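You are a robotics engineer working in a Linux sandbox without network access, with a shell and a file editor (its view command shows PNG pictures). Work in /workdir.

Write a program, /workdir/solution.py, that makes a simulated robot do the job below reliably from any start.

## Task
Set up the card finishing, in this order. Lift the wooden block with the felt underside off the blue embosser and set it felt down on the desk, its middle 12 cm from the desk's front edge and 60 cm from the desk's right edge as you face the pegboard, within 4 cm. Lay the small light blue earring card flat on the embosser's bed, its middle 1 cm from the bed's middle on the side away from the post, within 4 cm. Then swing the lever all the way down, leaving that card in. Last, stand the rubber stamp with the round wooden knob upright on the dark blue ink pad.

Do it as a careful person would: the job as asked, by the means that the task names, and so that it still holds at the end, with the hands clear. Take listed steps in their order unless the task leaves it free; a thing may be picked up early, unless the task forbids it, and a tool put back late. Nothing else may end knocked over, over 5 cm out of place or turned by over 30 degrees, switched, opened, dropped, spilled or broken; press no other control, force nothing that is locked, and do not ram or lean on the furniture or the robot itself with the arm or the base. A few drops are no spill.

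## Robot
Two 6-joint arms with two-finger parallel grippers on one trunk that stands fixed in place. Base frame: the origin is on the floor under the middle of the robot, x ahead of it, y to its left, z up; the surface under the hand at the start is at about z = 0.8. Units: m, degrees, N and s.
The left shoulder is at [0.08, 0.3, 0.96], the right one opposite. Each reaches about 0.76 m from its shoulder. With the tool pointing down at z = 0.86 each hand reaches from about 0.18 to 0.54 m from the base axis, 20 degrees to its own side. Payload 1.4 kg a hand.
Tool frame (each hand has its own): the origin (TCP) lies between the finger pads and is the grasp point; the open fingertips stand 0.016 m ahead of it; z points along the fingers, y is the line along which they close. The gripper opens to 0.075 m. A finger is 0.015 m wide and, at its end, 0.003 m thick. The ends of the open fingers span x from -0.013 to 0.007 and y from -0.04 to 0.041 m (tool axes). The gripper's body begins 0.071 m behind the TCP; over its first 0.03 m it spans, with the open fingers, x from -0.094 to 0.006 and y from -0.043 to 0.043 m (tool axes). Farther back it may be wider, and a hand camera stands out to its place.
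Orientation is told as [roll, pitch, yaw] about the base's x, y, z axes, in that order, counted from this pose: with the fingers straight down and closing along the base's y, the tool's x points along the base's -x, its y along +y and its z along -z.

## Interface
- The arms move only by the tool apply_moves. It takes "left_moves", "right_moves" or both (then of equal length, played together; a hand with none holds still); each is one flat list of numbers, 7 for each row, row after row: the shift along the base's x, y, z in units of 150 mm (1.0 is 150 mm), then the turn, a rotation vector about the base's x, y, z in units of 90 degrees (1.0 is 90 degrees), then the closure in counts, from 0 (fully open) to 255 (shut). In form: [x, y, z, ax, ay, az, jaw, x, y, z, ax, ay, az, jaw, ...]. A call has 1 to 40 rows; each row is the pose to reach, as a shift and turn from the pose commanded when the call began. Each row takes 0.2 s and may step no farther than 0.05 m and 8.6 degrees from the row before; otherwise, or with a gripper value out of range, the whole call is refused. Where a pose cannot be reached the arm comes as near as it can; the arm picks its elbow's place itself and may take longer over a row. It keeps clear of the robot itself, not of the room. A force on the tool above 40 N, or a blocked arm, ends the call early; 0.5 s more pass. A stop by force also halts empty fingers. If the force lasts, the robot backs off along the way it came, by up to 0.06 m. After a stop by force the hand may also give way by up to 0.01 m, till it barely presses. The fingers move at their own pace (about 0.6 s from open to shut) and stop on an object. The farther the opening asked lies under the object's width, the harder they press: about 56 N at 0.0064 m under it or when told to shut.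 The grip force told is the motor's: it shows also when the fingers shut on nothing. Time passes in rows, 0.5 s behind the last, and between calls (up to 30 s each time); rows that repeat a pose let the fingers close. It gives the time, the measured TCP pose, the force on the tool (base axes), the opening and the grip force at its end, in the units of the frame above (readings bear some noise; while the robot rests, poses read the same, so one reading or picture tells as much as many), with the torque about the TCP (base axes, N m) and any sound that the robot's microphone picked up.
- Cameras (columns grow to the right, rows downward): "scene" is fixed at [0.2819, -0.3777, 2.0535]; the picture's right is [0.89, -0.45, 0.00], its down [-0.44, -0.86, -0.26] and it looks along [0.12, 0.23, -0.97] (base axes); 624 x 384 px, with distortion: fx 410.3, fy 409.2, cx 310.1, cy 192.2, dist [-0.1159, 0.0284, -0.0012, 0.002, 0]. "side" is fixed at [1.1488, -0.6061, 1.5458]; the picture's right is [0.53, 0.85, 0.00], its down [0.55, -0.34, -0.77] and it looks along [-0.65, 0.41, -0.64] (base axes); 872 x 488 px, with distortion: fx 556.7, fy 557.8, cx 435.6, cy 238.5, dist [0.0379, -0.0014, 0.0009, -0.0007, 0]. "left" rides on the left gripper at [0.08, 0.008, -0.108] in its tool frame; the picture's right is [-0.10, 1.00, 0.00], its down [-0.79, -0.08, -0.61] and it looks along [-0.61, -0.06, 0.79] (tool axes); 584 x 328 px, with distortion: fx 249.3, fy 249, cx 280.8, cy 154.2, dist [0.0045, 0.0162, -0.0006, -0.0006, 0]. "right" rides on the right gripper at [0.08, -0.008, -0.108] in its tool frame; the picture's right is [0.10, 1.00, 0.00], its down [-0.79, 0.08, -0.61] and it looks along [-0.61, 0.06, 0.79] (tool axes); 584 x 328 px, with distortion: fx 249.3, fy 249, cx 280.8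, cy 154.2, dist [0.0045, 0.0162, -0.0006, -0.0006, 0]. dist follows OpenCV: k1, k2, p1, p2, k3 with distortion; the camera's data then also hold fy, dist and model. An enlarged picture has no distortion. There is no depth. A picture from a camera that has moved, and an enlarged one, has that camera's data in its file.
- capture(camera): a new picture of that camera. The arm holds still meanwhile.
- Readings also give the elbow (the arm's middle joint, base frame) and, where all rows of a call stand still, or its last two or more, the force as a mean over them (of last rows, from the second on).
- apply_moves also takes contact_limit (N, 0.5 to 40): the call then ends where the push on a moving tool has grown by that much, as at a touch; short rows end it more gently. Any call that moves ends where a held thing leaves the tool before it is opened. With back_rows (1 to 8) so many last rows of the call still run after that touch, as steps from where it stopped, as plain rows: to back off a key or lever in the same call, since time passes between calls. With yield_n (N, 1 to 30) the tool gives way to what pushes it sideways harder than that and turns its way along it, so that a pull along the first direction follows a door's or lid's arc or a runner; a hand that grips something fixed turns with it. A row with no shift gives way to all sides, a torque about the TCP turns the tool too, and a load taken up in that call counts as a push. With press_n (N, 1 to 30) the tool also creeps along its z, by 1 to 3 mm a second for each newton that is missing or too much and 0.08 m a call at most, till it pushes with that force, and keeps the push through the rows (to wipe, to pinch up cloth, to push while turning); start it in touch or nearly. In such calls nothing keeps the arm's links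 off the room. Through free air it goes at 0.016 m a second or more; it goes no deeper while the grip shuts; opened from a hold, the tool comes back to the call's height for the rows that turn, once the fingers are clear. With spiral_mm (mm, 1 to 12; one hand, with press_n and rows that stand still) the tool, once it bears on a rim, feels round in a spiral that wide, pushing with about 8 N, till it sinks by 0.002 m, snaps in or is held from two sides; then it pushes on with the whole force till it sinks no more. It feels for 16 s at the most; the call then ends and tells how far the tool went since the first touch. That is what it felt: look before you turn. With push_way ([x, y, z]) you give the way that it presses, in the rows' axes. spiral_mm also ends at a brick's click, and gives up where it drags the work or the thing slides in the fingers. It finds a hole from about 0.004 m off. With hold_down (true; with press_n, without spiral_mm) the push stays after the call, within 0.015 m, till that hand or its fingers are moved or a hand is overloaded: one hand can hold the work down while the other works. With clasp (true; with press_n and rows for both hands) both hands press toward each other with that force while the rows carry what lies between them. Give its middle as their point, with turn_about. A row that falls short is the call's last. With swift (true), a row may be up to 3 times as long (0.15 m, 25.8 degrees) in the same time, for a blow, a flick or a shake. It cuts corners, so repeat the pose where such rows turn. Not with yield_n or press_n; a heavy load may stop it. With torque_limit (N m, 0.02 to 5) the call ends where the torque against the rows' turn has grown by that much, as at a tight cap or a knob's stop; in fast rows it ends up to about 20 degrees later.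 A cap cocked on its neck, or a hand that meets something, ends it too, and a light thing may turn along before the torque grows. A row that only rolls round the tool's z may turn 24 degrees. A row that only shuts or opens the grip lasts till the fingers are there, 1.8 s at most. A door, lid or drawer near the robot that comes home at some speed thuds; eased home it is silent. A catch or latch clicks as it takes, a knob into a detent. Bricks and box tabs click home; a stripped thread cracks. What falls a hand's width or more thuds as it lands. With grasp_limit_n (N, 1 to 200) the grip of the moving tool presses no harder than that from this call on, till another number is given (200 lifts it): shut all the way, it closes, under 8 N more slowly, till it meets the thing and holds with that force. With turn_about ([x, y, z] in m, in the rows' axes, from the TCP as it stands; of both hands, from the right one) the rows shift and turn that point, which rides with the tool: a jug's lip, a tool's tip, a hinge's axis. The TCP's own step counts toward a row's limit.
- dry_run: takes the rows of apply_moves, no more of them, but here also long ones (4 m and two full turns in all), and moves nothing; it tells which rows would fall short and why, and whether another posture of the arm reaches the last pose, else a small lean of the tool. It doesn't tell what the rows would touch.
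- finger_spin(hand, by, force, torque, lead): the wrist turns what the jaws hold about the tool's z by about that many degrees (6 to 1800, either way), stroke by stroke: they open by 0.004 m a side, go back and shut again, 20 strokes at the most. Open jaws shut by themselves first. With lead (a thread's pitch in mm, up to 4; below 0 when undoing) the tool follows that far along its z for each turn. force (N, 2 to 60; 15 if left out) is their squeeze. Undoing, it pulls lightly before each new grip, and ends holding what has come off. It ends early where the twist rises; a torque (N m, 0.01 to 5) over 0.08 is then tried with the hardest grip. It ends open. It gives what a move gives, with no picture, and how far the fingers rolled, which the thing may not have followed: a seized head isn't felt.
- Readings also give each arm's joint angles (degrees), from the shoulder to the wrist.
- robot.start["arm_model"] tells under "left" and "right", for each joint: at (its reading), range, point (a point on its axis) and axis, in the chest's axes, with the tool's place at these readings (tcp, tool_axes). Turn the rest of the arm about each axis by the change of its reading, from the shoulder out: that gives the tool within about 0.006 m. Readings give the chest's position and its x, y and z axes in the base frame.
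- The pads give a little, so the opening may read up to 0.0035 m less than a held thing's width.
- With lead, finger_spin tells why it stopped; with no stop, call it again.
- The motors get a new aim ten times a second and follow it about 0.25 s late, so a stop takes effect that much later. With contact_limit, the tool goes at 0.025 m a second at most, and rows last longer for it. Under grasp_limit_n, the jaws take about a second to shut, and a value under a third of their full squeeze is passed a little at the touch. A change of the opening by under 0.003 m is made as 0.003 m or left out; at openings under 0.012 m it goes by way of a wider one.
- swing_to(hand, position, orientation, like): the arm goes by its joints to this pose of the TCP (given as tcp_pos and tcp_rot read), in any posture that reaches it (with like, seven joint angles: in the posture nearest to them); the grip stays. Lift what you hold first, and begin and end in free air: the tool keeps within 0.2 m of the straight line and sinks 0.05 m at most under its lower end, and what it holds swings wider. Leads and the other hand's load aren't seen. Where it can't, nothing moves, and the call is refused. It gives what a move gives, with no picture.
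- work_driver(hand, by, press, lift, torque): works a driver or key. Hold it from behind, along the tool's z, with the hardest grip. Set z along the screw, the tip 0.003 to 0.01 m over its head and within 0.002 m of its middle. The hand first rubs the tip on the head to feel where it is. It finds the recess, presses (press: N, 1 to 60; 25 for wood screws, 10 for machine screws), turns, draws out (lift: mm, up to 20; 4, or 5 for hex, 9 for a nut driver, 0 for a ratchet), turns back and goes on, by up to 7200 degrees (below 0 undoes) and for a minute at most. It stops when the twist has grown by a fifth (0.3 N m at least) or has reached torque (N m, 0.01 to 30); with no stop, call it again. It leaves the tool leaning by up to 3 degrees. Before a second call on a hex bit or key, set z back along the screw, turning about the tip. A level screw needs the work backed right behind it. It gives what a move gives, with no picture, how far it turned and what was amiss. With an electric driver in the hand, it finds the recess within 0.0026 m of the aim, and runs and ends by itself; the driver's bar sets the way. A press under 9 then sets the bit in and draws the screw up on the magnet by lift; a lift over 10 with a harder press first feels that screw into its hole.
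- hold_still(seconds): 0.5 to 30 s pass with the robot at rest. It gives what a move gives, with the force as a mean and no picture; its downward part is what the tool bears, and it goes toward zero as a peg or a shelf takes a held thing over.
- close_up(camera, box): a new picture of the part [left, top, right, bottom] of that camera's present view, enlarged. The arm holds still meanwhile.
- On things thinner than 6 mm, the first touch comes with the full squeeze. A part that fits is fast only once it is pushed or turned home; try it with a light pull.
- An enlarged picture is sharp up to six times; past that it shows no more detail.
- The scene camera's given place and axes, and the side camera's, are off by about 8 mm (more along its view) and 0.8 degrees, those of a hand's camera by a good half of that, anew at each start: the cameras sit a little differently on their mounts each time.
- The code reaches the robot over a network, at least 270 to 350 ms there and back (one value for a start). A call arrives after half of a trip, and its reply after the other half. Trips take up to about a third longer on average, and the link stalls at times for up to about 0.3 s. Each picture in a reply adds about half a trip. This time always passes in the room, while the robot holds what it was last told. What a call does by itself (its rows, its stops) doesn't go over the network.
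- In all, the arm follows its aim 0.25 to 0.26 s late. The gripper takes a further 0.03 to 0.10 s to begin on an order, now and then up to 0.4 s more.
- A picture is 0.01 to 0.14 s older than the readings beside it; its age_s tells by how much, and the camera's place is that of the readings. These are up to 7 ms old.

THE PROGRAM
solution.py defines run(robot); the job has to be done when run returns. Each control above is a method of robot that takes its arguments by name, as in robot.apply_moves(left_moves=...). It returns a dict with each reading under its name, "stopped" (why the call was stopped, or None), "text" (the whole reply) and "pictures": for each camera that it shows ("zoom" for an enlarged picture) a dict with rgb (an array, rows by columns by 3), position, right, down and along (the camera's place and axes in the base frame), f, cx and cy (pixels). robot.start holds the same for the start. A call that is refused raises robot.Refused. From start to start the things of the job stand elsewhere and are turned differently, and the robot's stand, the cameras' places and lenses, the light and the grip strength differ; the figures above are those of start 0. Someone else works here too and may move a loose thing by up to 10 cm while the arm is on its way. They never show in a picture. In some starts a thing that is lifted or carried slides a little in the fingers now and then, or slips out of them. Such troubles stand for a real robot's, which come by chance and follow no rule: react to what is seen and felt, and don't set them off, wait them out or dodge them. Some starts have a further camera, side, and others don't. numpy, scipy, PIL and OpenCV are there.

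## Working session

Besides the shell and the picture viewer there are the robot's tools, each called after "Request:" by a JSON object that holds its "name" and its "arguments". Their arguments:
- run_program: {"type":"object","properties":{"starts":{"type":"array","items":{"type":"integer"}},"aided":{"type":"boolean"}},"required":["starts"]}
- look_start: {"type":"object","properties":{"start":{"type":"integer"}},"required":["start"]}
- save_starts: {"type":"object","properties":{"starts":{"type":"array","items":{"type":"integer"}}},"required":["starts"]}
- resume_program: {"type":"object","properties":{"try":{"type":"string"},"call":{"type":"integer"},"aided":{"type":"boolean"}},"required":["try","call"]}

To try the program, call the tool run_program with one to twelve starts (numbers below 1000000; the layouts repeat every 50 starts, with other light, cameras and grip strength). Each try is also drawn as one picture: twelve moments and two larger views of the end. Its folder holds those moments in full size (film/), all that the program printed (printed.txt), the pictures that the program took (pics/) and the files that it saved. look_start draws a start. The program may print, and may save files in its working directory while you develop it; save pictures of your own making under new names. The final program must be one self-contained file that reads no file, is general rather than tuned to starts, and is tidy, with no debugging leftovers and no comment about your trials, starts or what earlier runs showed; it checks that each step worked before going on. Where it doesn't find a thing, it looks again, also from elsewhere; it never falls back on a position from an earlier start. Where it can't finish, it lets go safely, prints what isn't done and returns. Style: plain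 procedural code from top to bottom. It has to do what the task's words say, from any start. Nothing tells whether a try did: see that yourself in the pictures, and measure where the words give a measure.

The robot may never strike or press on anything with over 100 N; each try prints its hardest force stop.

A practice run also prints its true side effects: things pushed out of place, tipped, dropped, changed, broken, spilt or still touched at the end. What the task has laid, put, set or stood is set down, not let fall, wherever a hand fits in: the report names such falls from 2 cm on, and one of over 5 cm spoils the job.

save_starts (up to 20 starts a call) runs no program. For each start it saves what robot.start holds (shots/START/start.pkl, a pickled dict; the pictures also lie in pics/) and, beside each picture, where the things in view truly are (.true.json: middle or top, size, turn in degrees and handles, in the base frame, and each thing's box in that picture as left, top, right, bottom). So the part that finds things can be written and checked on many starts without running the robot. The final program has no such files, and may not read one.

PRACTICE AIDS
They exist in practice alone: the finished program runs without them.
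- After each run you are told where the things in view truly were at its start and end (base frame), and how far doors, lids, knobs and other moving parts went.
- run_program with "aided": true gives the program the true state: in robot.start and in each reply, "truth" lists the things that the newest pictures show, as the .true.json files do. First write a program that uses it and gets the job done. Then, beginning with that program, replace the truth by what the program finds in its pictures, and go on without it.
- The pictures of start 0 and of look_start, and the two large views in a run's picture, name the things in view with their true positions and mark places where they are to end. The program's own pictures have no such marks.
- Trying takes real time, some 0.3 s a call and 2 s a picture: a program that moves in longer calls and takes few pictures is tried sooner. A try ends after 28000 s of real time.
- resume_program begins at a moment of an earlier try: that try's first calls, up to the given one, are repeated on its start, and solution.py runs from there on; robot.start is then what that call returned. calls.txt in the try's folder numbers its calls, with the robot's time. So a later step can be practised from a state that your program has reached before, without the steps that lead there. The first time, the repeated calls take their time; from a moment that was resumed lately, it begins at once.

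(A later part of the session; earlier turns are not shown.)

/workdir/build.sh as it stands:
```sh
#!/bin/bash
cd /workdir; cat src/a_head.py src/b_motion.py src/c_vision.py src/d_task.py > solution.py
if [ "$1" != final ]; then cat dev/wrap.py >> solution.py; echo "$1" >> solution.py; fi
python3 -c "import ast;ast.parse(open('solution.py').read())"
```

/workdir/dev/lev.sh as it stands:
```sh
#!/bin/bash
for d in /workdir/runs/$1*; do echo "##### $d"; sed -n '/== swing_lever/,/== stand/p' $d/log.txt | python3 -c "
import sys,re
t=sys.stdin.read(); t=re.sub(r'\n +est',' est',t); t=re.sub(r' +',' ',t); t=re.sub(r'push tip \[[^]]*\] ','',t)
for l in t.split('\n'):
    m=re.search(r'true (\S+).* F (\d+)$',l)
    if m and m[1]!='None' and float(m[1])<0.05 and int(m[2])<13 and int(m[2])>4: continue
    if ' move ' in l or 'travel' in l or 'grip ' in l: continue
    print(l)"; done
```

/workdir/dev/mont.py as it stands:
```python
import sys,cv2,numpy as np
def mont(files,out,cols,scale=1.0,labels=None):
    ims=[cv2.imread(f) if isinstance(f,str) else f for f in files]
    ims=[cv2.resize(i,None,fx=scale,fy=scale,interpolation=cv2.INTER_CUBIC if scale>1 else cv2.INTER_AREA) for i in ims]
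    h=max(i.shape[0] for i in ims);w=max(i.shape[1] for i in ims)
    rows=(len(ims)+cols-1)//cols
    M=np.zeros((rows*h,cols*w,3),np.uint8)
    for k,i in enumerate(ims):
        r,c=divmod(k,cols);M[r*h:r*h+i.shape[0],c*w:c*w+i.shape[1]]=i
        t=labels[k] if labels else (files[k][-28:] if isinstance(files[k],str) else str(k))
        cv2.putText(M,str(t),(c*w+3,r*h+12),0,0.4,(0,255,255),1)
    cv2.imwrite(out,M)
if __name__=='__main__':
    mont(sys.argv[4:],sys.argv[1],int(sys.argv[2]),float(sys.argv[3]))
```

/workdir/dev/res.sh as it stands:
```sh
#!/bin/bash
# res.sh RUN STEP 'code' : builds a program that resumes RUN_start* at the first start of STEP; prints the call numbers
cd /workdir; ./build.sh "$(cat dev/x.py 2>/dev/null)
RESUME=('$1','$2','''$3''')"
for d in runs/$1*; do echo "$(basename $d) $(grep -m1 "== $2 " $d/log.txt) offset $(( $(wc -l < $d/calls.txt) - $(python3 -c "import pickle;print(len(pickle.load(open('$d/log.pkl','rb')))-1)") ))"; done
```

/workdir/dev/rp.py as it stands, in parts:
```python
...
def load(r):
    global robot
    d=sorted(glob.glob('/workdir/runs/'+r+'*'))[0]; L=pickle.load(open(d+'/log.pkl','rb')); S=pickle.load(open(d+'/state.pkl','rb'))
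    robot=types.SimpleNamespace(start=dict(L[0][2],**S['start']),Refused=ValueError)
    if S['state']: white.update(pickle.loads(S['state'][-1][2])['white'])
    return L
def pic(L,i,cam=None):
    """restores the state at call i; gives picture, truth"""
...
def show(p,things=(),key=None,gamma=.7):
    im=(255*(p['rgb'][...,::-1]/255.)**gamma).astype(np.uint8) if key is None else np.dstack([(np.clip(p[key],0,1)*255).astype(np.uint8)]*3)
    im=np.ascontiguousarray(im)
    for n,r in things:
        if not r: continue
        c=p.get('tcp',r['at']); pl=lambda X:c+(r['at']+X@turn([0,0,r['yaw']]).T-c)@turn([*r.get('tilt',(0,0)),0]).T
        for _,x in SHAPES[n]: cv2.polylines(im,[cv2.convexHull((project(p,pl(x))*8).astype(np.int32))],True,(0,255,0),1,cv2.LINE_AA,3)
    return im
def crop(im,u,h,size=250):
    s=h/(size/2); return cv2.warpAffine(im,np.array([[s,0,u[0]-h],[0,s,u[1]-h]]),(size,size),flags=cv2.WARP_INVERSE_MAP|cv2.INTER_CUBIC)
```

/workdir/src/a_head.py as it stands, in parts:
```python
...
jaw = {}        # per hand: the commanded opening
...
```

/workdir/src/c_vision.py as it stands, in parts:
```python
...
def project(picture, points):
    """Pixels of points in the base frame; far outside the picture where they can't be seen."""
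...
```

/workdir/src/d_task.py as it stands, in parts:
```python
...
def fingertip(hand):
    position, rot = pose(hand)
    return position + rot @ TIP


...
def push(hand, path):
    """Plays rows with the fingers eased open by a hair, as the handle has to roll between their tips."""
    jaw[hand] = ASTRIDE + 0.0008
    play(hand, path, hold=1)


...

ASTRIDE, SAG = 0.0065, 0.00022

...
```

```bash
cd /workdir && ls -d runs/* | tr '\n' ' '; echo; for d in runs/00[2-9]* runs/01[0-5]*; do echo "== $d: $(grep -c . $d/calls.txt) calls; $(head -c 150 $d/printed.txt | tr '\n' ' ')"; done; wc -l dev/t*.py; sed -n 1,60p dev/t4.py
```

```text
runs/003_start0 runs/003_start20 runs/003_start4 runs/004_start8 runs/005_start0 runs/006_start22 runs/007_start10 runs/007_start2 runs/007_start3 runs/007_start35 runs/008_start2 runs/009_start2 runs/010_start2 runs/011_start2 runs/012_start2 runs/012_start35 runs/012_start8 runs/013_start8 runs/014_start8 runs/015_start1 runs/016_start1 runs/017_start1 runs/018_start1 runs/019_start0 runs/019_start35 runs/019_start8 runs/020_start35 runs/021_start35 runs/022_start0 runs/022_start20 runs/022_start8 runs/023_start0 runs/024_start0 
== runs/003_start0: 8 calls; ['Refused', 'start'] dict_keys(['felt wiping block', 'desk front', 'earring card', 'embosser bed', 'embosser lever', 'rubber stamp', 'ink pad', 'blue 
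== runs/003_start20:  calls; ['Refused', 'start'] dict_keys(['felt wiping block', 'desk front', 'earring card', 'embosser bed', 'embosser lever', 'rubber stamp', 'ink pad', 'blue 
== runs/003_start4: 8 calls; ['Refused', 'start'] dict_keys(['felt wiping block', 'desk front', 'earring card', 'embosser bed', 'embosser lever', 'rubber stamp', 'ink pad', 'blue 
== runs/004_start8: 20 calls; 
== runs/005_start0: 52 calls; 
== runs/006_start22: 99 calls; Traceback (most recent call last):   File "<frozen runpy>", line 203, in _run_module_as_main   File "<frozen runpy>", line 88, in _run_code   File "/o
== runs/007_start10: 69 calls; 
== runs/007_start2: 65 calls; Traceback (most recent call last):   File "<frozen runpy>", line 203, in _run_module_as_main   File "<frozen runpy>", line 88, in _run_code   File "/o
== runs/007_start3: 69 calls; 
== runs/007_start35: 69 calls; 
== runs/008_start2: 71 calls; 
== runs/009_start2: 50 calls; 
== runs/010_start2: 77 calls; 
== runs/011_start2: 51 calls; 
== runs/012_start2: 38 calls; 
== runs/012_start35: 40 calls; 
== runs/012_start8: 48 calls; 
== runs/013_start8: 43 calls; 
== runs/014_start8: 36 calls; 
== runs/015_start1: 122 calls; FAILED 
   25 dev/t1.py
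  112 dev/t2.py
   33 dev/t3.py
   30 dev/t4.py
   19 dev/t5.py
   41 dev/t6.py
   26 dev/t7.py
  286 total
K=np.array([60,85,1,80,13,10,10.])
def ik(h,Pp,R,q):
    q=np.array(q,float)
    for i in range(50):
        p,r,ax,pt=fk(h,q); e=np.r_[Pp-p,0.2*Rot.from_matrix(R@r.T).as_rotvec()]
        if np.linalg.norm(e)<1e-4: break
        J=np.c_[np.cross(ax,p-pt),0.2*ax].T
        q=q+np.degrees(J.T@np.linalg.solve(J@J.T+1e-4*np.eye(6),e))
    return q
def main(robot):
    h='right'; P(list(robot.start))
    if 'arm_model' not in robot.start: robot.start.update({k:v for k,v in pickle.load(open('/workdir/shots/0/start.pkl','rb')).items() if k in('arm_model','chest position')})
    shift(h,[0,0,0],gap=0,grasp_limit_n=14); rep(h,'grip')
    p0,R0=fk(h,S['o']['right_joint angles'])[:2]; aim=(p0,R0); F=0; last=p0
    for i in range(22):
        q=S['o']['right_joint angles']; p=fk(h,q)[0]
        if np.linalg.norm(p-last)<.005: F+=2
        if F>26: break
        last=p; q=ik(h,p,R0,q); p,r,ax,pt=fk(h,q)
        a=np.arcsin(np.clip((.098+p[2]-p0[2])/.112,-1,1)); f=F*np.array([-np.sin(a*.4),0,-np.cos(a*.4)])
        new=fk(h,q+np.degrees(np.cross(ax,p-pt)@f/K))[:2]
        shift(h,new[0]-aim[0],Rot.from_matrix(new[1]@aim[1].T).as_rotvec(),step=.008); aim=new
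        o=S['o'];t=S['T']['embosser lever']; P(F,round(61-np.degrees(a)),o['right_tcp_pos'],o['right_tcp_rot'],o['right_contact_force'],t['now'],t['pivot'][:2],o['stopped'] or '')
    for i in range(14):
        q=S['o']['right_joint angles']; p=fk(h,q)[0]; F=max(F*.6-1,-2)
        q=ik(h,p,R0,q); p,r,ax,pt=fk(h,q)
        a=np.arcsin(np.clip((.098+p[2]-p0[2])/.112,-1,1)); f=F*np.array([-np.sin(a*.4),0,-np.cos(a*.4)])
        new=fk(h,q+np.degrees(np.cross(ax,p-pt)@f/K))[:2]
        shift(h,new[0]-aim[0],Rot.from_matrix(new[1]@aim[1].T).as_rotvec(),step=.012); aim=new
        o=S['o'];t=S['T']['embosser lever']; P(round(F,1),o['right_tcp_pos'],o['right_tcp_rot'],t['now'],t['pivot'][:2],o['stopped'] or '')grep: runs/003_start20/calls.txt: No such file or directory
```

```bash
cd /workdir && for d in runs/008* runs/009* runs/010* runs/011* runs/012* runs/013* runs/014*; do echo "== $d"; ls $d | tr '\n' ' '; echo; tail -n 14 $d/log.txt 2>/dev/null | cut -c1-170; done 2>&1 | head -130
```

```text
== runs/008_start2
calls.txt film.png log.pkl log.txt printed.txt solution.py 
15.8 [0.4922, 0.0501, 0.9006] [-2.9, -45.7, 1.6] -0.0 [0.558, 0.054] 
8.5 [0.5135, 0.063, 0.9002] [-3.0, -48.5, 2.3] -0.0 [0.576, 0.069] 
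4.1 [0.5487, 0.0828, 0.9028] [-0.8, -51.3, 0.2] -0.0 [0.605, 0.086] 
1.5 [0.5714, 0.0962, 0.908] [0.8, -52.4, -1.0] -0.0 [0.628, 0.105] 
-0.1 [0.5756, 0.0907, 0.8883] [-1.1, -52.2, 0.7] -0.0 [0.635, 0.098] 
-1.1 [0.5875, 0.0873, 0.8932] [0.4, -53.4, -1.2] -0.0 [0.644, 0.091] 
-1.6 [0.5972, 0.0906, 0.9027] [2.5, -55.7, -2.3] -0.0 [0.651, 0.092] 
-2.0 [0.5754, 0.0698, 0.9435] [13.4, -62.6, -9.9] -0.0 [0.613, 0.059] stopped in row 5 (right hand): the arm was blocked; the commanded pose is now the measured one
-2 [0.572, 0.0674, 0.9126] [-4.4, -49.5, 4.3] -0.0 [0.631, 0.079] 
-2 [0.583, 0.076, 0.9109] [-1.3, -52.4, 1.7] -0.0 [0.636, 0.081] 
-2 [0.5865, 0.0797, 0.923] [4.2, -56.5, -2.4] -0.0 [0.637, 0.081] 
-2 [0.59, 0.0823, 0.9042] [0.5, -53.5, 1.7] -0.0 [0.645, 0.092] 
-2 [0.5834, 0.0776, 0.9079] [4.3, -56.9, -1.6] -0.0 [0.64, 0.086] 
-2 [0.5796, 0.0748, 0.9043] [1.1, -54.2, 0.6] -0.0 [0.637, 0.083] 
== runs/009_start2
calls.txt film.png log.pkl log.txt printed.txt solution.py 
grip #1 [0.511, 0.0465, 0.9272] [-2.3, -45.0, 1.5] F [0.3, 0.3, 2.8] gap 0.0294 56.8 None
10 45 0 [0.5067, 0.0484, 0.9245] [-2.4, -45.0, 2.5] [7.1, 5.0, 11.3] 0.3 [0.566, 0.052] lag 0.073 [ 3  3  6 -5] 
10 40 2 [0.5067, 0.0482, 0.925] [-2.8, -41.0, 2.6] [-4.0, -7.5, 5.6] -0.0 [0.566, 0.052] lag 0.074 [ 3  3  6 -6] 
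12 35 1 [0.5062, 0.0477, 0.9259] [-2.8, -36.2, 2.4] [3.6, 1.0, 12.8] 0.0 [0.566, 0.052] lag 0.082 [ 4  3  7 -7] 
14 32 1 [0.4991, 0.042, 0.9108] [-4.7, -30.4, 3.2] [3.2, -2.1, 10.5] 0.3 [0.566, 0.052] lag 0.074 [ 2  6  5 -7] 
14 28 13 [0.5049, 0.0477, 0.925] [-2.0, -32.6, 1.9] [-2.4, -2.3, 13.2] 1.1 [0.566, 0.052] lag 0.099 [ 5  6  8 -9] 
14 32 1 [0.5045, 0.0479, 0.9253] [-2.2, -32.7, 2.0] [0.3, -5.4, 11.0] 1.2 [0.566, 0.052] lag 0.090 [ 3  6  7 -7] 
16 32 1 [0.5008, 0.046, 0.9195] [-3.3, -31.4, 2.4] [4.4, 0.1, 13.8] 1.2 [0.566, 0.052] lag 0.095 [ 2  9  5 -8] 
16 30 7 [0.5025, 0.048, 0.9245] [-2.4, -32.5, 2.0] [-1.7, -3.9, 12.7] 1.8 [0.566, 0.052] lag 0.103 [ 5  5  9 -9] 
16 31 2 [0.5026, 0.0484, 0.9247] [-2.5, -32.2, 1.9] [0.4, -4.0, 12.9] 1.8 [0.565, 0.052] lag 0.100 [ 3  8  7 -8] 
18 31 2 [0.5036, 0.0511, 0.9303] [-1.4, -33.1, 1.5] [-0.8, -6.0, 12.8] 2.6 [0.565, 0.052] lag 0.116 [ 7  4 11 -9] 
18 33 -3 [0.5027, 0.0516, 0.9306] [-1.6, -33.3, 1.5] [3.9, -3.9, 13.8] 2.9 [0.565, 0.052] lag 0.116 [ 4  8  9 -8] 
20 33 -5 [0.4979, 0.0485, 0.9226] [-2.8, -32.1, 2.2] [3.4, -5.0, 15.2] 3.4 [0.565, 0.052] lag 0.118 [ 6  5 11 -9] 
20 30 4 [0.5112, 0.0493, 0.9297] [-2.7, -35.3, 1.4] [6.8, 4.9, 2.3] 0.2 [0.567, 0.051] lag 0.136 [  6   6  14 -12]  row 1 (right hand): the arm was blocked; the comm
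== runs/010_start2
calls.txt film.png log.pkl log.txt printed.txt solution.py 
6 0 83 [ -83.  -17. -150.] [-2.7, -1.2, 10.0] -0.0 [0.466, 0.018] lag 0.036 [ 5 -3  3  1] 
6 1 80 [ -79.  -14. -146.] [2.7, 3.8, 7.9] -0.0 [0.466, 0.018] lag 0.036 [ 4 -2  4  0] 
6 1 80 [ -74.  -10. -139.] [-1.8, -0.7, 7.6] -0.0 [0.466, 0.018] lag 0.044 [3 1 4 0] 
6 2 78 [ -89.  -23. -158.] [0.0, 1.9, 4.5] -0.0 [0.466, 0.018] lag 0.013 [  9 -17  10   0] 
6 0 83 [ -75.  -11. -141.] [-5.5, -3.5, 9.9] -0.0 [0.466, 0.018] lag 0.049 [3 2 3 0] 
6 2 78 [ -85.  -20. -152.] [-2.9, -1.1, 6.3] -0.0 [0.466, 0.018] lag 0.020 [ 3 -2  3  0] 
6 1 81 [ -69.   -6. -137.] [1.3, 3.3, 10.3] -0.0 [0.466, 0.018] lag 0.054 [4 2 5 0] 
6 2 77 [ -92.  -27. -162.] [-2.4, -1.9, 3.9] -0.0 [0.466, 0.018] lag 0.008 [ 1 -1  2  0] 
6 0 84 [ -80.  -16. -149.] [0.4, 1.0, 10.7] -0.0 [0.466, 0.018] lag 0.039 [1 5 0 1] 
6 1 81 [ -80.  -16. -149.] [-1.4, 0.1, 7.3] -0.0 [0.466, 0.018] lag 0.034 [3 1 3 1] 
8 1 81 [ -82.  -18. -150.] [-2.8, -1.3, 9.5] -0.0 [0.466, 0.018] lag 0.036 [3 2 1 1] 
10 1 81 [ -65.   -4. -136.] [1.9, 5.3, 14.2] 1.8 [0.466, 0.017] lag 0.067 [4 3 5 1] 
10 2 77 [ -82.  -19. -148.] [-2.2, 0.6, 9.2] -0.0 [0.466, 0.017] lag 0.039 [  9 -11   8   1] 
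10 1 80 [ -80.  -17. -149.] [-0.1, 2.4, 11.0] -0.0 [0.466, 0.017] lag 0.042 [2 5 0 1] 
== runs/011_start2
calls.txt film film.png log.pkl log.txt pics printed.txt solution.py 
go err [ 2.5  3.2 -7.4] [-0.6 -0.3 -0.1] #1 [0.4254, -0.0127, 0.9757] [-0.8, -34.9, 40.2] F [2.5, 3.3, 0.4] gap 0.0748 0.1 None
go err [-1.2  0.6  4.9] [ 0.1 -0.5  0.2] #3 [0.5171, 0.0447, 0.9758] [-0.3, -35.5, 40.2] F [7.4, 5.0, 3.8] gap 0.0 39.6 None
go err [ 5.8 -1.7  1.3] [ 0.4 -0.5 -0.2] #5 [0.5087, 0.0424, 0.9444] [0.0, -35.6, 39.6] F [5.4, 3.1, 2.3] gap 0.0 39.0 None
6 37 -4 [-0.  1. -4.] [10.1, 3.5, 6.2] -0.0 [0.566, 0.05] lag 0.046 [ 2  1  6 -3] 
8 36 -3 [-1.  0. -4.] [3.7, -1.9, 4.3] -0.0 [0.565, 0.05] lag 0.060 [ 3  1  8 -3] 
10 36 -1 [-4.  0. -6.] [6.1, -0.5, 7.2] 2.4 [0.564, 0.05] lag 0.072 [ 3  1  9 -4] 
10 34 2 [-2.  0. -5.] [-2.8, -7.3, 5.0] 4.2 [0.564, 0.05] lag 0.072 [ 3  1  9 -4] 
12 33 4 [-6.  1. -7.] [5.2, -2.0, 7.9] 8.2 [0.563, 0.05] lag 0.081 [ 4  2 10 -4] 
12 31 9 [-2.  1. -4.] [4.7, -2.8, 7.7] 10.0 [0.563, 0.05] lag 0.082 [ 4  2 10 -4] 
14 30 11 [-7.  8. -6.] [7.0, 0.6, 10.7] 14.2 [0.563, 0.05] lag 0.090 [ 5  2 12 -4] 
14 27 15 [-2. 10. -3.] [8.0, 1.5, 10.5] 16.4 [0.563, 0.05] lag 0.091 [ 5  2 12 -4] 
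16 26 17 [12. 19. 13.] [-0.4, -0.7, 0.9] -0.0 [0.562, 0.05] lag 0.123 [ 6  4 16 -5]  row 2 (right hand): the arm was blocked (hand on 
== runs/012_start2
calls.txt film film.png log.pkl log.txt pics printed.txt solution.py 
4 est 15 true -0.0 r 115 y 3 [-10.   6.  -3.] [0.566, 0.05] lag 0.006 [ 0  0  0 -1  0]  
4 est 29 true -0.0 r 115 y 2 [-1.  1. -0.] [0.566, 0.05] lag 0.008 [ 0 -1  1 -1  1]  
4 est 38 true -0.0 r 118 y 1 [-4.  3.  0.] [0.566, 0.05] lag 0.006 [ 0 -1  1 -2  1]  
4 est 42 true -0.0 r 118 y 1 [ 2. -1.  4.] [0.566, 0.05] lag 0.006 [ 0  0  1 -2  0]  
4 est 43 true -0.0 r 118 y 1 [-6.  4.  4.] [0.566, 0.05] lag 0.012 [ 0  1  1 -2  0]  
6 est 43 true -0.0 r 118 y 1 [ 2. -0.  9.] [0.566, 0.05] lag 0.019 [ 0  2  2 -2  0]  
8 est 43 true -0.0 r 118 y 1 [-4.  5.  8.] [0.566, 0.05] lag 0.025 [ 0  2  2 -2  0]  
7 est 43 true -0.0 r 118 y 2 [-3.  3.  8.] [0.566, 0.05] lag 0.022 [ 0  2  2 -2 -1]  
4 est 43 true -0.0 r 118 y 1 [0. 1. 6.] [0.566, 0.05] lag 0.013 [ 0  1  1 -2 -1]  
1 est 43 true -0.0 r 118 y 1 [ 3. -1.  6.] [0.566, 0.05] lag 0.005 [ 0  0  1 -2 -1]  
-2 est 43 true -0.0 r 118 y 1 [-3.  2.  0.] [0.566, 0.05] lag 0.008 [ 0 -1  0 -2 -1]  
-2 est 7 true -0.0 r 116 y -5 [-12.   5.  -5.] [0.567, 0.05] lag 0.028 [-1 -1 -1 -3  1]  
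go err [13.9 -1.5  7. ] [-1.2 -3.1  0.3] #37 [0.5041, 0.0469, 0.9835] [0.7, -36.3, -30.9] F [7.1, -4.3, 2.6] gap 0.0 43.4 None
   >> embosser lever [0.535, 0.05, 0.88] None None -0.0
== runs/012_start35
calls.txt film film.png log.pkl log.txt pics printed.txt solution.py 
4 est 22 true -0.0 r 113 y 3 [-4.  1. -1.] [0.616, 0.05] lag 0.000 [ 0 -1  3 -2  0]  
4 est 31 true -0.0 r 116 y 3 [0. 1. 2.] [0.616, 0.05] lag 0.003 [ 0 -1  2 -2  0]  
4 est 40 true -0.0 r 117 y 3 [-7.  5. -1.] [0.616, 0.05] lag 0.003 [ 0 -1  2 -2  0]  
4 est 47 true -0.0 r 117 y 3 [-4.  4.  1.] [0.616, 0.05] lag 0.002 [ 0  0  1 -1  0]  
4 est 47 true -0.0 r 117 y 3 [ 4. -1.  7.] [0.616, 0.05] lag 0.014 [ 0  0  3 -2 -1]  
6 est 47 true -0.0 r 117 y 3 [-6.  3.  5.] [0.616, 0.05] lag 0.021 [ 0  1  3 -3 -1]  
8 est 48 true -0.0 r 117 y 4 [-10.   6.   6.] [0.616, 0.05] lag 0.029 [ 0  1  4 -2 -1]  
7 est 47 true -0.0 r 117 y 4 [ 2. -1.  9.] [0.616, 0.05] lag 0.025 [ 0  1  3 -2 -1]  
4 est 47 true -0.0 r 117 y 3 [-4.  2.  4.] [0.616, 0.05] lag 0.014 [ 0  0  3 -3 -1]  
1 est 47 true -0.0 r 116 y 3 [-2.  2.  2.] [0.616, 0.05] lag 0.005 [ 0 -1  3 -3 -1]  
-2 est 47 true -0.0 r 116 y 2 [-5.  2. -1.] [0.616, 0.05] lag 0.010 [ 0 -2  2 -2 -1]  
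-2 est 7 true -0.0 r 112 y -4 [-8.  3. -3.] [0.618, 0.05] lag 0.031 [-1 -2  0 -5  1]  
go err [17.7 -0.5 14.1] [-1.7 -4.9  1. ] #39 [0.5581, 0.0501, 0.9868] [1.1, -45.1, -27.8] F [4.2, -2.5, 1.2] gap 0.0 40.1 None
   >> embosser lever [0.586, 0.049, 0.88] None None -0.0
== runs/012_start8
calls.txt film film.png log.pkl log.txt pics printed.txt solution.py 
16 est 55 true 0.0 r 120 y -19 [ 3. -3. 14.] [0.509, -0.051] lag 0.043 [ 1  4  3 -2  0]  
18 est 55 true 0.1 r 120 y -19 [ 4. -2. 16.] [0.509, -0.051] lag 0.050 [ 1  4  3 -2  0]  
20 est 55 true -0.0 r 120 y -19 [-1. -5. 16.] [0.509, -0.051] lag 0.057 [ 1  5  4 -2  0]  
19 est 55 true -0.0 r 120 y -19 [ 2. -3. 15.] [0.509, -0.051] lag 0.053 [ 1  4  4 -3  0]  
16 est 55 true -0.0 r 120 y -19 [ 6. -2. 14.] [0.509, -0.051] lag 0.043 [ 1  3  4 -3  0]  
13 est 55 true -0.0 r 120 y -19 [ 5. -3. 12.] [0.509, -0.051] lag 0.033 [ 1  2  3 -3  0]  
10 est 54 true -0.0 r 119 y -19 [ 1. -5.  7.] [0.509, -0.051] lag 0.024 [ 1  1  3 -3  0]  
7 est 54 true -0.0 r 119 y -19 [ 7. -0.  7.] [0.509, -0.051] lag 0.017 [ 1  1  2 -3 -1]  
4 est 54 true -0.0 r 118 y -19 [10.  1.  4.] [0.509, -0.051] lag 0.016 [ 1 -1  1 -3 -1]  
1 est 53 true -0.0 r 118 y -19 [-3. -5. -1.] [0.508, -0.05] lag 0.020 [ 1 -1  1 -3 -1]  
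-2 est 50 true -0.0 r 118 y -14 [-5. -6. -2.] [0.508, -0.048] lag 0.022 [ 1 -2  0 -3 -2]  
-2 est -2 true -0.0 r 117 y 2 [7. 4. 1.] [0.508, -0.047] lag 0.014 [-1 -1  0 -2  0]  
go err [2.1 1.1 0.3] [-0.1 -0.   0.2] #47 [0.5539, -0.0511, 0.9864] [-0.1, -40.0, 28.3] F [-0.1, 1.5, 0.2] gap 0.0 38.9 None
   >> embosser lever [0.476, -0.045, 0.88] None None -0.0
== runs/013_start8
calls.txt film film.png log.pkl log.txt pics printed.txt solution.py 
4 ph 5 est 19 true -0.0 r 106 y -3 [4. 1. 2.] [0.616, -0.05] lag 0.003 [ 0  2 -3  2  0]  
4 ph 1 est 27 true -0.0 r 106 y -3 [-1. -1. -1.] [0.616, -0.05] lag 0.002 [ 0  1 -2  1  0]  
4 ph -2 est 36 true -0.0 r 107 y -3 [4. 1. 0.] [0.616, -0.05] lag 0.002 [0 0 0 0 0]  
4 ph -2 est 45 true -0.0 r 109 y -3 [-6. -3. -0.] [0.616, -0.05] lag 0.003 [ 0  0 -1  0  0]  
4 ph -2 est 50 true -0.0 r 112 y -2 [-8. -3.  0.] [0.616, -0.05] lag 0.005 [0 1 0 0 0]  
4 ph -2 est 54 true -0.0 r 112 y -3 [ 0. -1.  0.] [0.616, -0.05] lag 0.002 [0 0 0 0 0]  
4 ph -2 est 54 true -0.0 r 112 y -3 [3. 1. 1.] [0.616, -0.05] lag 0.002 [0 0 0 0 0]  
6 ph -2 est 57 true -0.0 r 114 y -4 [2. 0. 1.] [0.616, -0.05] lag 0.003 [0 0 0 0 0]  
6 ph -2 est 57 true -0.0 r 114 y -4 [2. 1. 0.] [0.616, -0.05] lag 0.003 [0 0 0 0 0]  
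8 ph -2 est 59 true -0.0 r 116 y -6 [-3. -2.  1.] [0.616, -0.05] lag 0.007 [0 1 0 0 0]  
10 ph -2 est 61 true -0.0 r 116 y -6 [2. 1. 3.] [0.616, -0.05] lag 0.009 [0 1 0 0 0]  
10 ph -2 est 61 true -0.0 r 116 y -6 [3. 2. 3.] [0.616, -0.05] lag 0.009 [0 1 0 0 0]  
12 ph -2 est 62 true -0.0 r 116 y -7 [4. 1. 6.] [0.616, -0.05] lag 0.017 [0 2 1 0 0]  
14 ph -2 est 62 true -0.0 r 117 y -7 [-0.  0.  6.] [0.616, -0.05] lag 0.024 [0 2 1 0 0]  
== runs/014_start8
calls.txt film film.png log.pkl log.txt pics printed.txt solution.py 
65.91944282671247 0.11326723388356869 0.0014887940327523788
4 ph 10 est -0 true -0.0 r 112 y 1 [ 1. -0.  3.] [0.616, -0.05] lag 0.024 [ 0  2 -1  4 -1]  
```

```bash
cd /workdir && dev/lev.sh 021 | cut -c1-120; grep -n "apply_moves" runs/024_start0/calls.txt | tail -2 | cut -c1-400
```

```text
##### /workdir/runs/021_start35
== swing_lever #0 t=80
 #4 left sees embosser [569 48 791] y1 tilt 3 4 a0.90 v0.93 err [4 -2 -9] yaw 1
 #9 left sees embosser [571 52 791] y1 tilt 2 4 a0.82 v0.62 err [6 2 -9] yaw 1
 #11 left sees embosser [572 52 791] y1 tilt 2 4 a0.85 v0.61 err [7 2 -9] yaw 1
 #14 push 4 tip [557 54 929] off [-2 2 -1] true -0.0 [616 50] F [ 8 -2 7] dq [0 2 0 1 1] g 5.9 1 est 0.7 slid 0.8
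 #15 push 6 tip [557 55 928] off [-0 3 -1] true -0.0 [616 50] F [-1 1 5] dq [0 2 1 1 2] g 5.9 1 est 0.8 slid 0.3
 #16 push 8 tip [556 55 927] off [-1 3 -2] true -0.0 [616 50] F [1 0 8] dq [0 3 1 2 3] g 5.9 1 est 1.0 slid 0.4
 #17 push 10 tip [556 55 927] off [-1 3 -2] true -0.0 [616 50] F [-9 3 6] dq [0 4 1 3 4] g 6.2 2 est 1.2 slid 0.4
 #18 push 12 tip [556 55 926] off [-1 3 -2] true -0.0 [616 50] F [-1 0 10] dq [0 4 3 3 5] g 6.2 2 est 1.3 slid 0.9
 #19 push 14 tip [555 55 926] off [-1 4 -2] true -0.0 [616 50] F [-4 1 12] dq [0 5 3 3 6] g 6.2 2 est 1.4 slid 1.0
 #20 push 16 tip [555 56 925] off [-1 4 -3] true -0.0 [616 50] F [-6 1 14] dq [0 6 3 4 7] g 6.2 2 est 1.6 slid 1.1
 #21 push 18 tip [554 56 925] off [-2 4 -3] true -0.0 [616 50] F [-2 0 17] dq [0 6 4 4 8] g 6.2 3 est 2.0 slid 1.5
 #22 push 20 tip [554 56 925] off [-1 4 -3] true 0.3 [616 50] F [-4 2 20] dq [0 7 3 5 9] g 6.4 4 est 2.1 slid 1.9
 #23 push 22 tip [549 58 921] off [-6 6 -6] true 3.4 [616 50] F [-2 1 20] dq [ 0 7 5 4 10] g 6.7 6 est 4.7 slid 1.9
 #24 push 22 tip [542 57 917] off [-8 5 -7] true 6.7 [616 50] F [-5 2 19] dq [ 0 7 5 4 10] g 7.0 8 est 8.0 slid 2.6
 #25 push 22 tip [540 57 916] off [-4 5 -4] true 7.6 [616 50] F [-5 2 18] dq [ 0 8 3 5 10] g 7.3 8 est 9.0 slid 3.0
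 #26 push 24 tip [532 58 908] off [-10 7 -11] true 13.8 [616 50] F [-6 2 20] dq [0 7 5 2 9] g 7.0 8 est 14.0 slid 3.0
 #27 push 24 tip [523 59 900] off [-11 7 -11] true 19.1 [616 50] F [-1 1 22] dq [0 7 5 2 9] g 6.7 5 est 19.2 slid 4.0
 #28 push 24 tip [519 58 896] off [-7 7 -7] true 22.1 [616 50] F [-6 2 20] dq [0 8 3 2 7] g 6.4 4 est 21.7 slid 4.9
 #29 push 26 tip [511 60 884] off [-12 9 -14] true 29.5 [616 50] F [-5 2 21] dq [0 7 5 1 7] g 6.2 2 est 27.7 slid 4.9
 #30 push 26 tip [508 58 878] off [-8 7 -9] true 32.5 [616 50] F [-4 3 22] dq [0 8 5 0 6] g 8.4 0 est 30.7 slid 5.0
 #31 push 26 tip [504 59 872] off [-8 8 -9] true 36.2 [616 50] F [-4 3 21] dq [0 8 4 0 6] g 8.1 0 est 33.8 slid 5.5
 #32 push 26 tip [503 58 868] off [-6 8 -8] true 38.5 [616 50] F [-3 4 22] dq [0 9 3 0 5] g 8.1 0 est 35.7 slid 5.0
 #33 push 28 tip [499 60 860] off [-8 9 -12] true 42.6 [616 50] F [-4 2 22] dq [ 0 7 6 -2 5] g 8.1 0 est 39.3 slid 5.1
 #34 push 28 tip [497 60 855] off [-7 9 -9] true 44.8 [616 50] F [-4 1 23] dq [ 0 8 5 -2 5] g 8.1 0 est 41.5 slid 5.5
 #35 push 30 tip [497 61 852] off [-6 10 -7] true 45.0 [616 50] F [-1 1 27] dq [ 0 8 7 -4 5] g 8.1 0 est 42.6 slid 5.2
 #36 push 32 tip [496 61 850] off [-6 10 -8] true 45.0 [616 50] F [-4 2 29] dq [ 0 9 7 -4 6] g 8.1 0 est 43.6 slid 5.5
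 #37 push 28 tip [497 60 853] off [-5 9 -2] true 45.0 [616 50] F [-2 1 27] dq [ 0 9 5 -3 5] g 8.1 0
 #38 push 24 tip [499 59 856] off [-3 8 -2] true 44.9 [616 50] F [-2 2 23] dq [ 0 7 6 -3 4] g 8.1 0
 #39 push 20 tip [503 58 868] off [-0 7 8] true 38.4 [616 50] F [-2 3 22] dq [ 0 7 4 -2 3] g 8.1 0
 #40 push 16 tip [514 58 889] off [7 7 18] true 26.3 [616 50] F [-2 3 20] dq [1 7 4 0 3] g 8.7 3
 #41 push 12 tip [554 54 914] off [37 2 24] true -0.0 [617 50] F [-1 2 13] dq [1 5 5 6 0] g 16.8 56
 #42 push 8 tip [559 53 917] off [9 1 -6] true -0.0 [617 50] F [-3 0 4] dq [-1 2 2 4 1] g 16.8 57
 #43 push 4 tip [560 51 920] off [7 -1 -7] true -0.0 [617 50] F [-5 1 0] dq [-1 1 1 3 0] g 16.5 55
#44 STOPPED stopped in row 5 (left hand): the held thing left the tool; the commanded pose is now the measured one
osser['yaw'], angle), -force * turn(SLANT * axis) @ UP)
 ~~~~^^^^^^^^^^^^^^^^^^^^^^^^^^^^^^^^^^^^^^^^^^^^^^^^^^^^^^^^^^^^^^^^^^^^^^^^^^^^^^^^^^^^^^^^^^^^^
 File "solution.py", line 1085, in g
 r=f(*a,**k)
 File "solution.py", line 921, in push
 play(hand, line(hand, *chain(hand, angles + bend)[:2], 0.012), hold=1)
 ~~~~^^^^^^^^^^^^^^^^^^^^^^^^^^^^^^^^^^^^^^^^^^^^^^^^^^^^^^^^^^^^^^^^^^
 File "solution.py", line 192, in play
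 raise RuntimeError(reply['stopped'])
RuntimeError: stopped in row 5 (left hand): the held thing left the tool; the commanded pose is now the measured one

END t=156 card[605 -110 800] y-74 t0 block[442 -197 817] y-88 t0 pad[386 275 807] y-44 t0 stamp[514 169 839] y45 t0 embo

56:56 133.4 s apply_moves
57:57 135.6 s apply_moves
```

```bash
cd /workdir && python3 - <<'E'
import pickle,glob
for r in ['021_start35','020_start35','022_start8','022_start20','022_start0','024_start0','019_start8','019_start0','017_start1','018_start1']:
    L=pickle.load(open(f'/workdir/runs/{r}/log.pkl','rb'))
    out=[]
    for i,(c,k,o) in enumerate(L):
        if c!='apply_moves': continue
        h='left' if 'left_moves' in k else 'right'
        m=k[h+'_moves']; cl=m[-1]
        T={t['name']:t for t in o.get('truth') or []}
        a=T.get('embosser lever',{}).get('now')
        if 215<cl<250 and (o[h+'_gripper_force']>2.5 or o['stopped'] or (a or 0)>1):
            out.append('%s|%.1f/%.1f/%.0f%s'%('%.0f'%a if a is not None else '-',75*(1-cl/255),o[h+'_finger_gap']*1e3,o[h+'_gripper_force'],' STOP' if o['stopped'] else ''))
    print(r,' '.join(out[:22]))
E
```

```text
021_start35 -0|6.5/6.2/3 0|6.5/6.4/4 3|6.5/6.7/6 7|6.5/7.0/8 8|6.5/7.3/8 14|6.5/7.0/8 19|6.8/6.7/5 22|7.1/6.4/4 30|7.4/6.2/2 32|7.6/8.4/0 36|7.9/8.1/0 38|7.9/8.1/0 43|7.9/8.1/0 45|7.9/8.1/0 45|7.9/8.1/0 45|7.9/8.1/0 45|7.9/8.1/0 45|7.9/8.1/0 38|7.9/8.1/0 26|7.9/8.7/3 -0|7.9/16.8/56 -0|7.9/16.8/57
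020_start35 -0|7.6/8.1/3 -0|7.6/8.1/3 0|7.6/8.1/4 4|7.6/9.0/7 7|7.6/9.2/8 8|7.6/9.2/10 12|7.6/9.0/8 16|7.6/8.7/5 19|7.6/8.4/5 22|7.6/8.4/4 0|7.6/8.4/4 STOP
022_start8 -0|6.5/6.4/3 -0|6.5/6.4/3 1|6.8/6.7/3 1|6.5/6.7/3 5|6.8/7.1/6 5|6.5/7.1/6 7|6.8/7.4/7 7|6.5/7.4/7 11|6.8/6.9/5 11|6.5/6.9/5 12|6.8/6.9/5 12|6.5/6.9/5 15|6.8/6.7/4 -0|6.5/6.2/1 STOP
022_start20 -0|6.5/6.0/3 0|6.8/6.2/3 0|6.5/6.2/3 2|6.8/6.6/5 2|6.5/6.6/5 7|6.8/6.7/5 8|6.5/6.7/5 -0|6.8/5.9/1 STOP
022_start0 2|6.8/7.3/4 2|6.5/7.3/3 7|6.8/7.9/6 7|6.5/7.9/6 12|6.8/6.9/6 12|6.5/7.6/8 15|6.8/7.3/6 15|6.5/7.3/5 20|6.8/6.6/3 -0|6.5/5.9/0 STOP
024_start0 0|7.4/7.3/3 2|7.4/7.3/3 8|7.4/7.9/6 10|7.4/7.6/6 -0|7.4/6.6/0 STOP
019_start8 
019_start0 
017_start1 -0|5.0/6.7/4 -0|5.0/6.7/4 2|5.0/5.5/1 7|5.0/5.3/2 9|5.0/5.3/1 16|5.0/5.3/0 17|5.0/5.0/0 22|5.0/5.0/0 26|5.0/5.0/0 27|5.0/5.0/0 30|5.0/5.0/0 32|5.0/4.7/0 37|5.0/4.7/0 40|5.0/4.7/0 42|5.0/4.5/0 45|5.0/4.5/0 45|5.0/4.5/0 45|5.0/4.5/0 45|5.0/4.5/0
018_start1 
```

```bash
cd /workdir && python3 - <<'E'
s=open('src/d_task.py').read()
s=s.replace('''    """Plays rows with the fingers eased open by a hair, as the handle has to roll between their tips."""
    jaw[hand] = ASTRIDE + 0.0008
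''','')
s=s.replace("ASTRIDE, SAG = 0.0065,","ASTRIDE, SAG = 0.0035,")
open('src/d_task.py','w').write(s)
E
dev/res.sh 022 swing_lever 'swing_lever()'
```

```text
022_start0 == swing_lever #34 t=91 offset 0
022_start20 == swing_lever #31 t=80 offset 0
022_start8 == swing_lever #30 t=76 offset 0
```

Request:
{"name": "resume_program", "arguments": {"try": "022_start0", "call": 34, "aided": true}}

```text
start 0: the program ran to its end; ended at 133 s after 22 calls; force stops 0; side effects: none; picture: runs/025_start0/film.png
truly, at the start (base frame, m): felt wiping block middle [0.545, -0.045, 0.829], turned -90.0 degrees; desk front top [0.48, -0.05, 0.8], turned -90.0 degrees; earring card middle [0.431, -0.15, 0.8], turned -35.0 degrees; embosser bed top [0.56, 0.0, 0.812], turned -90.0 degrees; embosser lever middle [0.584, 0.0, 0.88], turned to -0.0 degrees (shut 0.0, open 45.0); rubber stamp middle [0.478, 0.204, 0.839], turned 108.0 degrees; ink pad middle [0.38, 0.093, 0.807], turned 147.0 degrees; blue jar lid middle [0.665, 0.315, 0.867], turned -90.0 degrees; blue bead jar middle [0.665, 0.315, 0.835], turned -90.0 degrees; red jar lid middle [0.665, 0.24, 0.867], turned -90.0 degrees; red bead jar middle [0.665, 0.24, 0.835], turned -90.0 degrees; white jar lid middle [0.665, 0.39, 0.867], turned -90.0 degrees; white bead jar middle [0.665, 0.39, 0.835], turned -90.0 degrees; bangle middle [0.67, 0.48, 0.803], turned -90.0 degrees; card embosser middle [0.565, 0.0, 0.821], turned -90.0 degrees; wide shallow drawer middle [0.543, -0.039, 0.698], slid to 0.0 (shut 0.0, open 0.36)
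truly, at the end (base frame, m): felt wiping block middle [0.469, -0.238, 0.817], turned -91.0 degrees; desk front top [0.48, -0.05, 0.8], turned -90.0 degrees; earring card middle [0.431, -0.15, 0.8], turned -35.0 degrees; embosser bed top [0.559, 0.0, 0.812], turned -90.0 degrees; embosser lever middle [0.583, 0.0, 0.88], turned to -0.0 degrees (shut 0.0, open 45.0); rubber stamp middle [0.478, 0.204, 0.839], turned 108.0 degrees; ink pad middle [0.38, 0.093, 0.807], turned 147.0 degrees; card embosser middle [0.564, 0.0, 0.821], turned -90.0 degrees; wide shallow drawer middle [0.543, -0.039, 0.698], slid to 0.0 (shut 0.0, open 0.36); red jar lid middle [0.665, 0.24, 0.867], turned -90.0 degrees; red bead jar middle [0.665, 0.24, 0.835], turned -90.0 degrees; blue jar lid middle [0.665, 0.315, 0.867], turned -90.0 degrees; blue bead jar middle [0.665, 0.315, 0.835], turned -90.0 degrees; pliers middle [0.808, -0.222, 0.808], turned -82.0 degrees; resin pendant middle [0.78, 0.24, 0.803], turned 0.0 degrees; index card middle [0.895, -0.06, 0.801], turned -90.0 degrees
truly, parts that move: embosser lever turns from 0 (shut) to 45 (open) degrees: -0 at the start, -0 to 14.2 on the way, -0 at the end; wide shallow drawer slides from 0 (shut) to 360 (open) mm: 0 at the start, 0 to 0 on the way, 0 at the end; spray bottle trigger turns from 0 (shut) to 20 (open) degrees: -0 at the start, -0 to -0 on the way, -0 at the end
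FAILED
```

```bash
cd /workdir && dev/lev.sh 025 | cut -c1-130
```

```text
##### /workdir/runs/025_start0
== swing_lever #0 t=92
 #4 right sees embosser [570 -3 790] y-5 tilt 0 4 a0.84 v0.95 err [5 -3 -10] yaw -5
 #6 right sees embosser [570 -3 790] y-5 tilt -0 4 a0.83 v0.73 err [5 -3 -10] yaw -5
 #9 right sees embosser [572 -4 790] y-5 tilt -0 4 a0.80 v0.65 err [7 -4 -10] yaw -5
 #12 true -0.0 [616 0] F [0 0 4] dq [0 2 1] g 3.0 1 est 1.5 slid -0.4 F 4
 #17 true 0.5 [616 0] F [ 1 -1 14] dq [3 7 4] g 3.0 2 est 3.6 slid 0.2 F 14
 #18 true 2.5 [616 0] F [ 1 0 15] dq [4 7 5] g 3.3 3 est 5.6 slid 0.4 F 16
 #19 true 7.3 [616 0] F [ 1 0 15] dq [4 7 5] g 3.6 5 est 10.1 slid 0.7 F 18
 #20 true 10.5 [616 0] F [-2 -2 15] dq [5 6 5] g 3.6 5 est 13.2 slid 1.2 F 18
 #21 true 14.2 [616 0] F [ 3 1 17] dq [4 6 5] g 3.6 6 est 16.5 slid 1.5 F 18
#22 STOPPED stopped in row 2 (right hand): the held thing left the tool; the commanded pose is now the measured one
done, slid = press_lever(hand, embosser)
 ~~~~~~~~~~~^^^^^^^^^^^^^^^^
 File "solution.py", line 941, in press_lever
 push(hand, line(hand, *command(force, angle), 0.012))
 ~~~~^^^^^^^^^^^^^^^^^^^^^^^^^^^^^^^^^^^^^^^^^^^^^^^^^
 File "solution.py", line 1086, in g
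 r=f(*a,**k)
 File "solution.py", line 922, in push
 play(hand, path, hold=1)
 ~~~~^^^^^^^^^^^^^^^^^^^^
 File "solution.py", line 192, in play
 raise RuntimeError(reply['stopped'])
RuntimeError: stopped in row 2 (right hand): the held thing left the tool; the commanded pose is now the measured one

END t=133 card[431 -150 800] y-35 t0 block[469 -238 817] y-91 t0 pad[380 93 807] y147 t0 stamp[478 204 839] y108 t0 embosser[564 0
```

```bash
cd /workdir && sed -i 's/ASTRIDE, SAG = 0.0035,/ASTRIDE, SAG = 0.0,/' src/d_task.py && dev/res.sh 022 swing_lever 'swing_lever()' >/dev/null
```

```text
(no output)
```

Request:
{"name": "resume_program", "arguments": {"try": "022_start0", "call": 34, "aided": true}}

```text
start 0: the program ran to its end; ended at 142 s after 22 calls; force stops 0; side effects: none; picture: runs/026_start0/film.png
truly, at the start (base frame, m): felt wiping block middle [0.545, -0.045, 0.829], turned -90.0 degrees; desk front top [0.48, -0.05, 0.8], turned -90.0 degrees; earring card middle [0.431, -0.15, 0.8], turned -35.0 degrees; embosser bed top [0.56, 0.0, 0.812], turned -90.0 degrees; embosser lever middle [0.584, 0.0, 0.88], turned to -0.0 degrees (shut 0.0, open 45.0); rubber stamp middle [0.478, 0.204, 0.839], turned 108.0 degrees; ink pad middle [0.38, 0.093, 0.807], turned 147.0 degrees; blue jar lid middle [0.665, 0.315, 0.867], turned -90.0 degrees; blue bead jar middle [0.665, 0.315, 0.835], turned -90.0 degrees; red jar lid middle [0.665, 0.24, 0.867], turned -90.0 degrees; red bead jar middle [0.665, 0.24, 0.835], turned -90.0 degrees; white jar lid middle [0.665, 0.39, 0.867], turned -90.0 degrees; white bead jar middle [0.665, 0.39, 0.835], turned -90.0 degrees; bangle middle [0.67, 0.48, 0.803], turned -90.0 degrees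; card embosser middle [0.565, 0.0, 0.821], turned -90.0 degrees; wide shallow drawer middle [0.543, -0.039, 0.698], slid to 0.0 (shut 0.0, open 0.36)
truly, at the end (base frame, m): felt wiping block middle [0.469, -0.238, 0.817], turned -91.0 degrees; desk front top [0.48, -0.05, 0.8], turned -90.0 degrees; earring card middle [0.431, -0.15, 0.8], turned -35.0 degrees; embosser bed top [0.56, 0.0, 0.812], turned -90.0 degrees; embosser lever middle [0.584, 0.0, 0.88], turned to -0.0 degrees (shut 0.0, open 45.0); rubber stamp middle [0.478, 0.204, 0.839], turned 108.0 degrees; ink pad middle [0.38, 0.093, 0.807], turned 147.0 degrees; card embosser middle [0.565, 0.0, 0.821], turned -90.0 degrees; wide shallow drawer middle [0.543, -0.039, 0.698], slid to 0.0 (shut 0.0, open 0.36); red jar lid middle [0.665, 0.24, 0.867], turned -90.0 degrees; red bead jar middle [0.665, 0.24, 0.835], turned -90.0 degrees; blue jar lid middle [0.665, 0.315, 0.867], turned -90.0 degrees; pliers middle [0.808, -0.222, 0.808], turned -82.0 degrees; blue bead jar middle [0.665, 0.315, 0.835], turned -90.0 degrees; resin pendant middle [0.78, 0.24, 0.803], turned 0.0 degrees; spray bottle trigger middle [0.853, 0.235, 1.025], turned to -0.0 degrees (shut 0.0, open 20.0)
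truly, parts that move: embosser lever turns from 0 (shut) to 45 (open) degrees: -0 at the start, -0 to -0 on the way, -0 at the end; wide shallow drawer slides from 0 (shut) to 360 (open) mm: 0 at the start, 0 to 0 on the way, 0 at the end; spray bottle trigger turns from 0 (shut) to 20 (open) degrees: -0 at the start, -0 to -0 on the way, -0 at the end
```

```bash
cd /workdir && dev/lev.sh 026 | cut -c1-130
```

```text
##### /workdir/runs/026_start0
== swing_lever #0 t=92
 #4 right sees embosser [571 -4 790] y-5 tilt 0 4 a0.85 v0.95 err [6 -4 -10] yaw -5
 #8 right sees embosser [571 -4 790] y-5 tilt -0 4 a0.80 v0.74 err [6 -4 -10] yaw -5
 #13 right sees embosser [571 -4 790] y-5 tilt -1 4 a0.81 v0.71 err [6 -4 -10] yaw -5
 #16 true -0.0 [616 0] F [-6 -3 1] dq [0 3 0] g 0.0 39 est -0.0 slid -1.2 F 4
 #20 true -0.0 [616 0] F [7 1 2] dq [-1 0 0] g 0.0 40
 #21 true -0.0 [616 0] F [ 2 0 -2] dq [ 1 -1 0] g 0.0 39
REACHED False -0.013714549630670328
END t=142 card[431 -150 800] y-35 t0 block[469 -238 817] y-91 t0 pad[380 93 807] y147 t0 stamp[478 204 839] y108 t0 embosser[565 0
```

```bash
cd /workdir && sed -n 1,40p runs/026_start0/log.txt | cut -c1-130; python3 - <<'E'
exec(open('/workdir/dev/rp.py').read())
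ims=[];lab=[]
for r in ('024','025','026'):
    L=load(r); idx=[i for i in range(1,len(L)) if L[i][2].get('pictures')][-2:]
    for i in idx:
        p,T=pic(L,i); h=p['camera']; u=project(p,fingertip(h))
        ims.append(crop(show(p,[(n,f) for n,f,_ in L[i][1].get('found',[])],gamma=.5),u,60,400)); lab.append(f'{r} {i}')
mont(ims,'/workdir/dev/m1.png',2*2,1,lab)
E
```

```text
== swing_lever #0 t=92
 #1 grip 0.000 -> 0.0 39.7 
 #3 travel right [553 -12 990] err [-2 -2 3] q [ 23  49   0  40  69  80 110]
 #4 right sees embosser [571 -4 790] y-5 tilt 0 4 a0.85 v0.95 err [6 -4 -10] yaw -5
 #7 move [556 -7 960] err [0 -1 -1] 0 * 
 #8 right sees embosser [571 -4 790] y-5 tilt -0 4 a0.80 v0.74 err [6 -4 -10] yaw -5
 #12 move [556 -8 953] err [1 -1 0] 0 * 
 #13 right sees embosser [571 -4 790] y-5 tilt -1 4 a0.81 v0.71 err [6 -4 -10] yaw -5
 #14 move [557 -8 937] err [2 1 7] 1  
  #16 push tip [563 -4 927] true -0.0 [616 0] F [-6 -3  1] dq [0 3 0] g 0.0 39
      est -0.0 slid -1.2 F 4
  #17 push tip [566 -4 923] true -0.0 [616 0] F [2 0 3] dq [1 4 1] g 0.0 39
      est -0.4 slid -5.2 F 6
  #18 push tip [568 -6 920] true -0.0 [616 0] F [-1 -1  5] dq [1 6 1] g 0.0 39
      est -0.4 slid -8.9 F 8
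  #19 push tip [570 -8 915] true -0.0 [616 0] F [-1  0  4] dq [3 7 1] g 0.0 39
      est -0.8 slid -13.7 F 10
  #20 push tip [567 -2 927] true -0.0 [616 0] F [7 1 2] dq [-1  0  0] g 0.0 40
  #21 push tip [567 -1 953] true -0.0 [616 0] F [ 2  0 -2] dq [ 1 -1  0] g 0.0 39
REACHED False -0.013714549630670328
END t=142 card[431 -150 800] y-35 t0 block[469 -238 817] y-91 t0 pad[380 93 807] y147 t0 stamp[478 204 839] y108 t0 embosser[565 0
```

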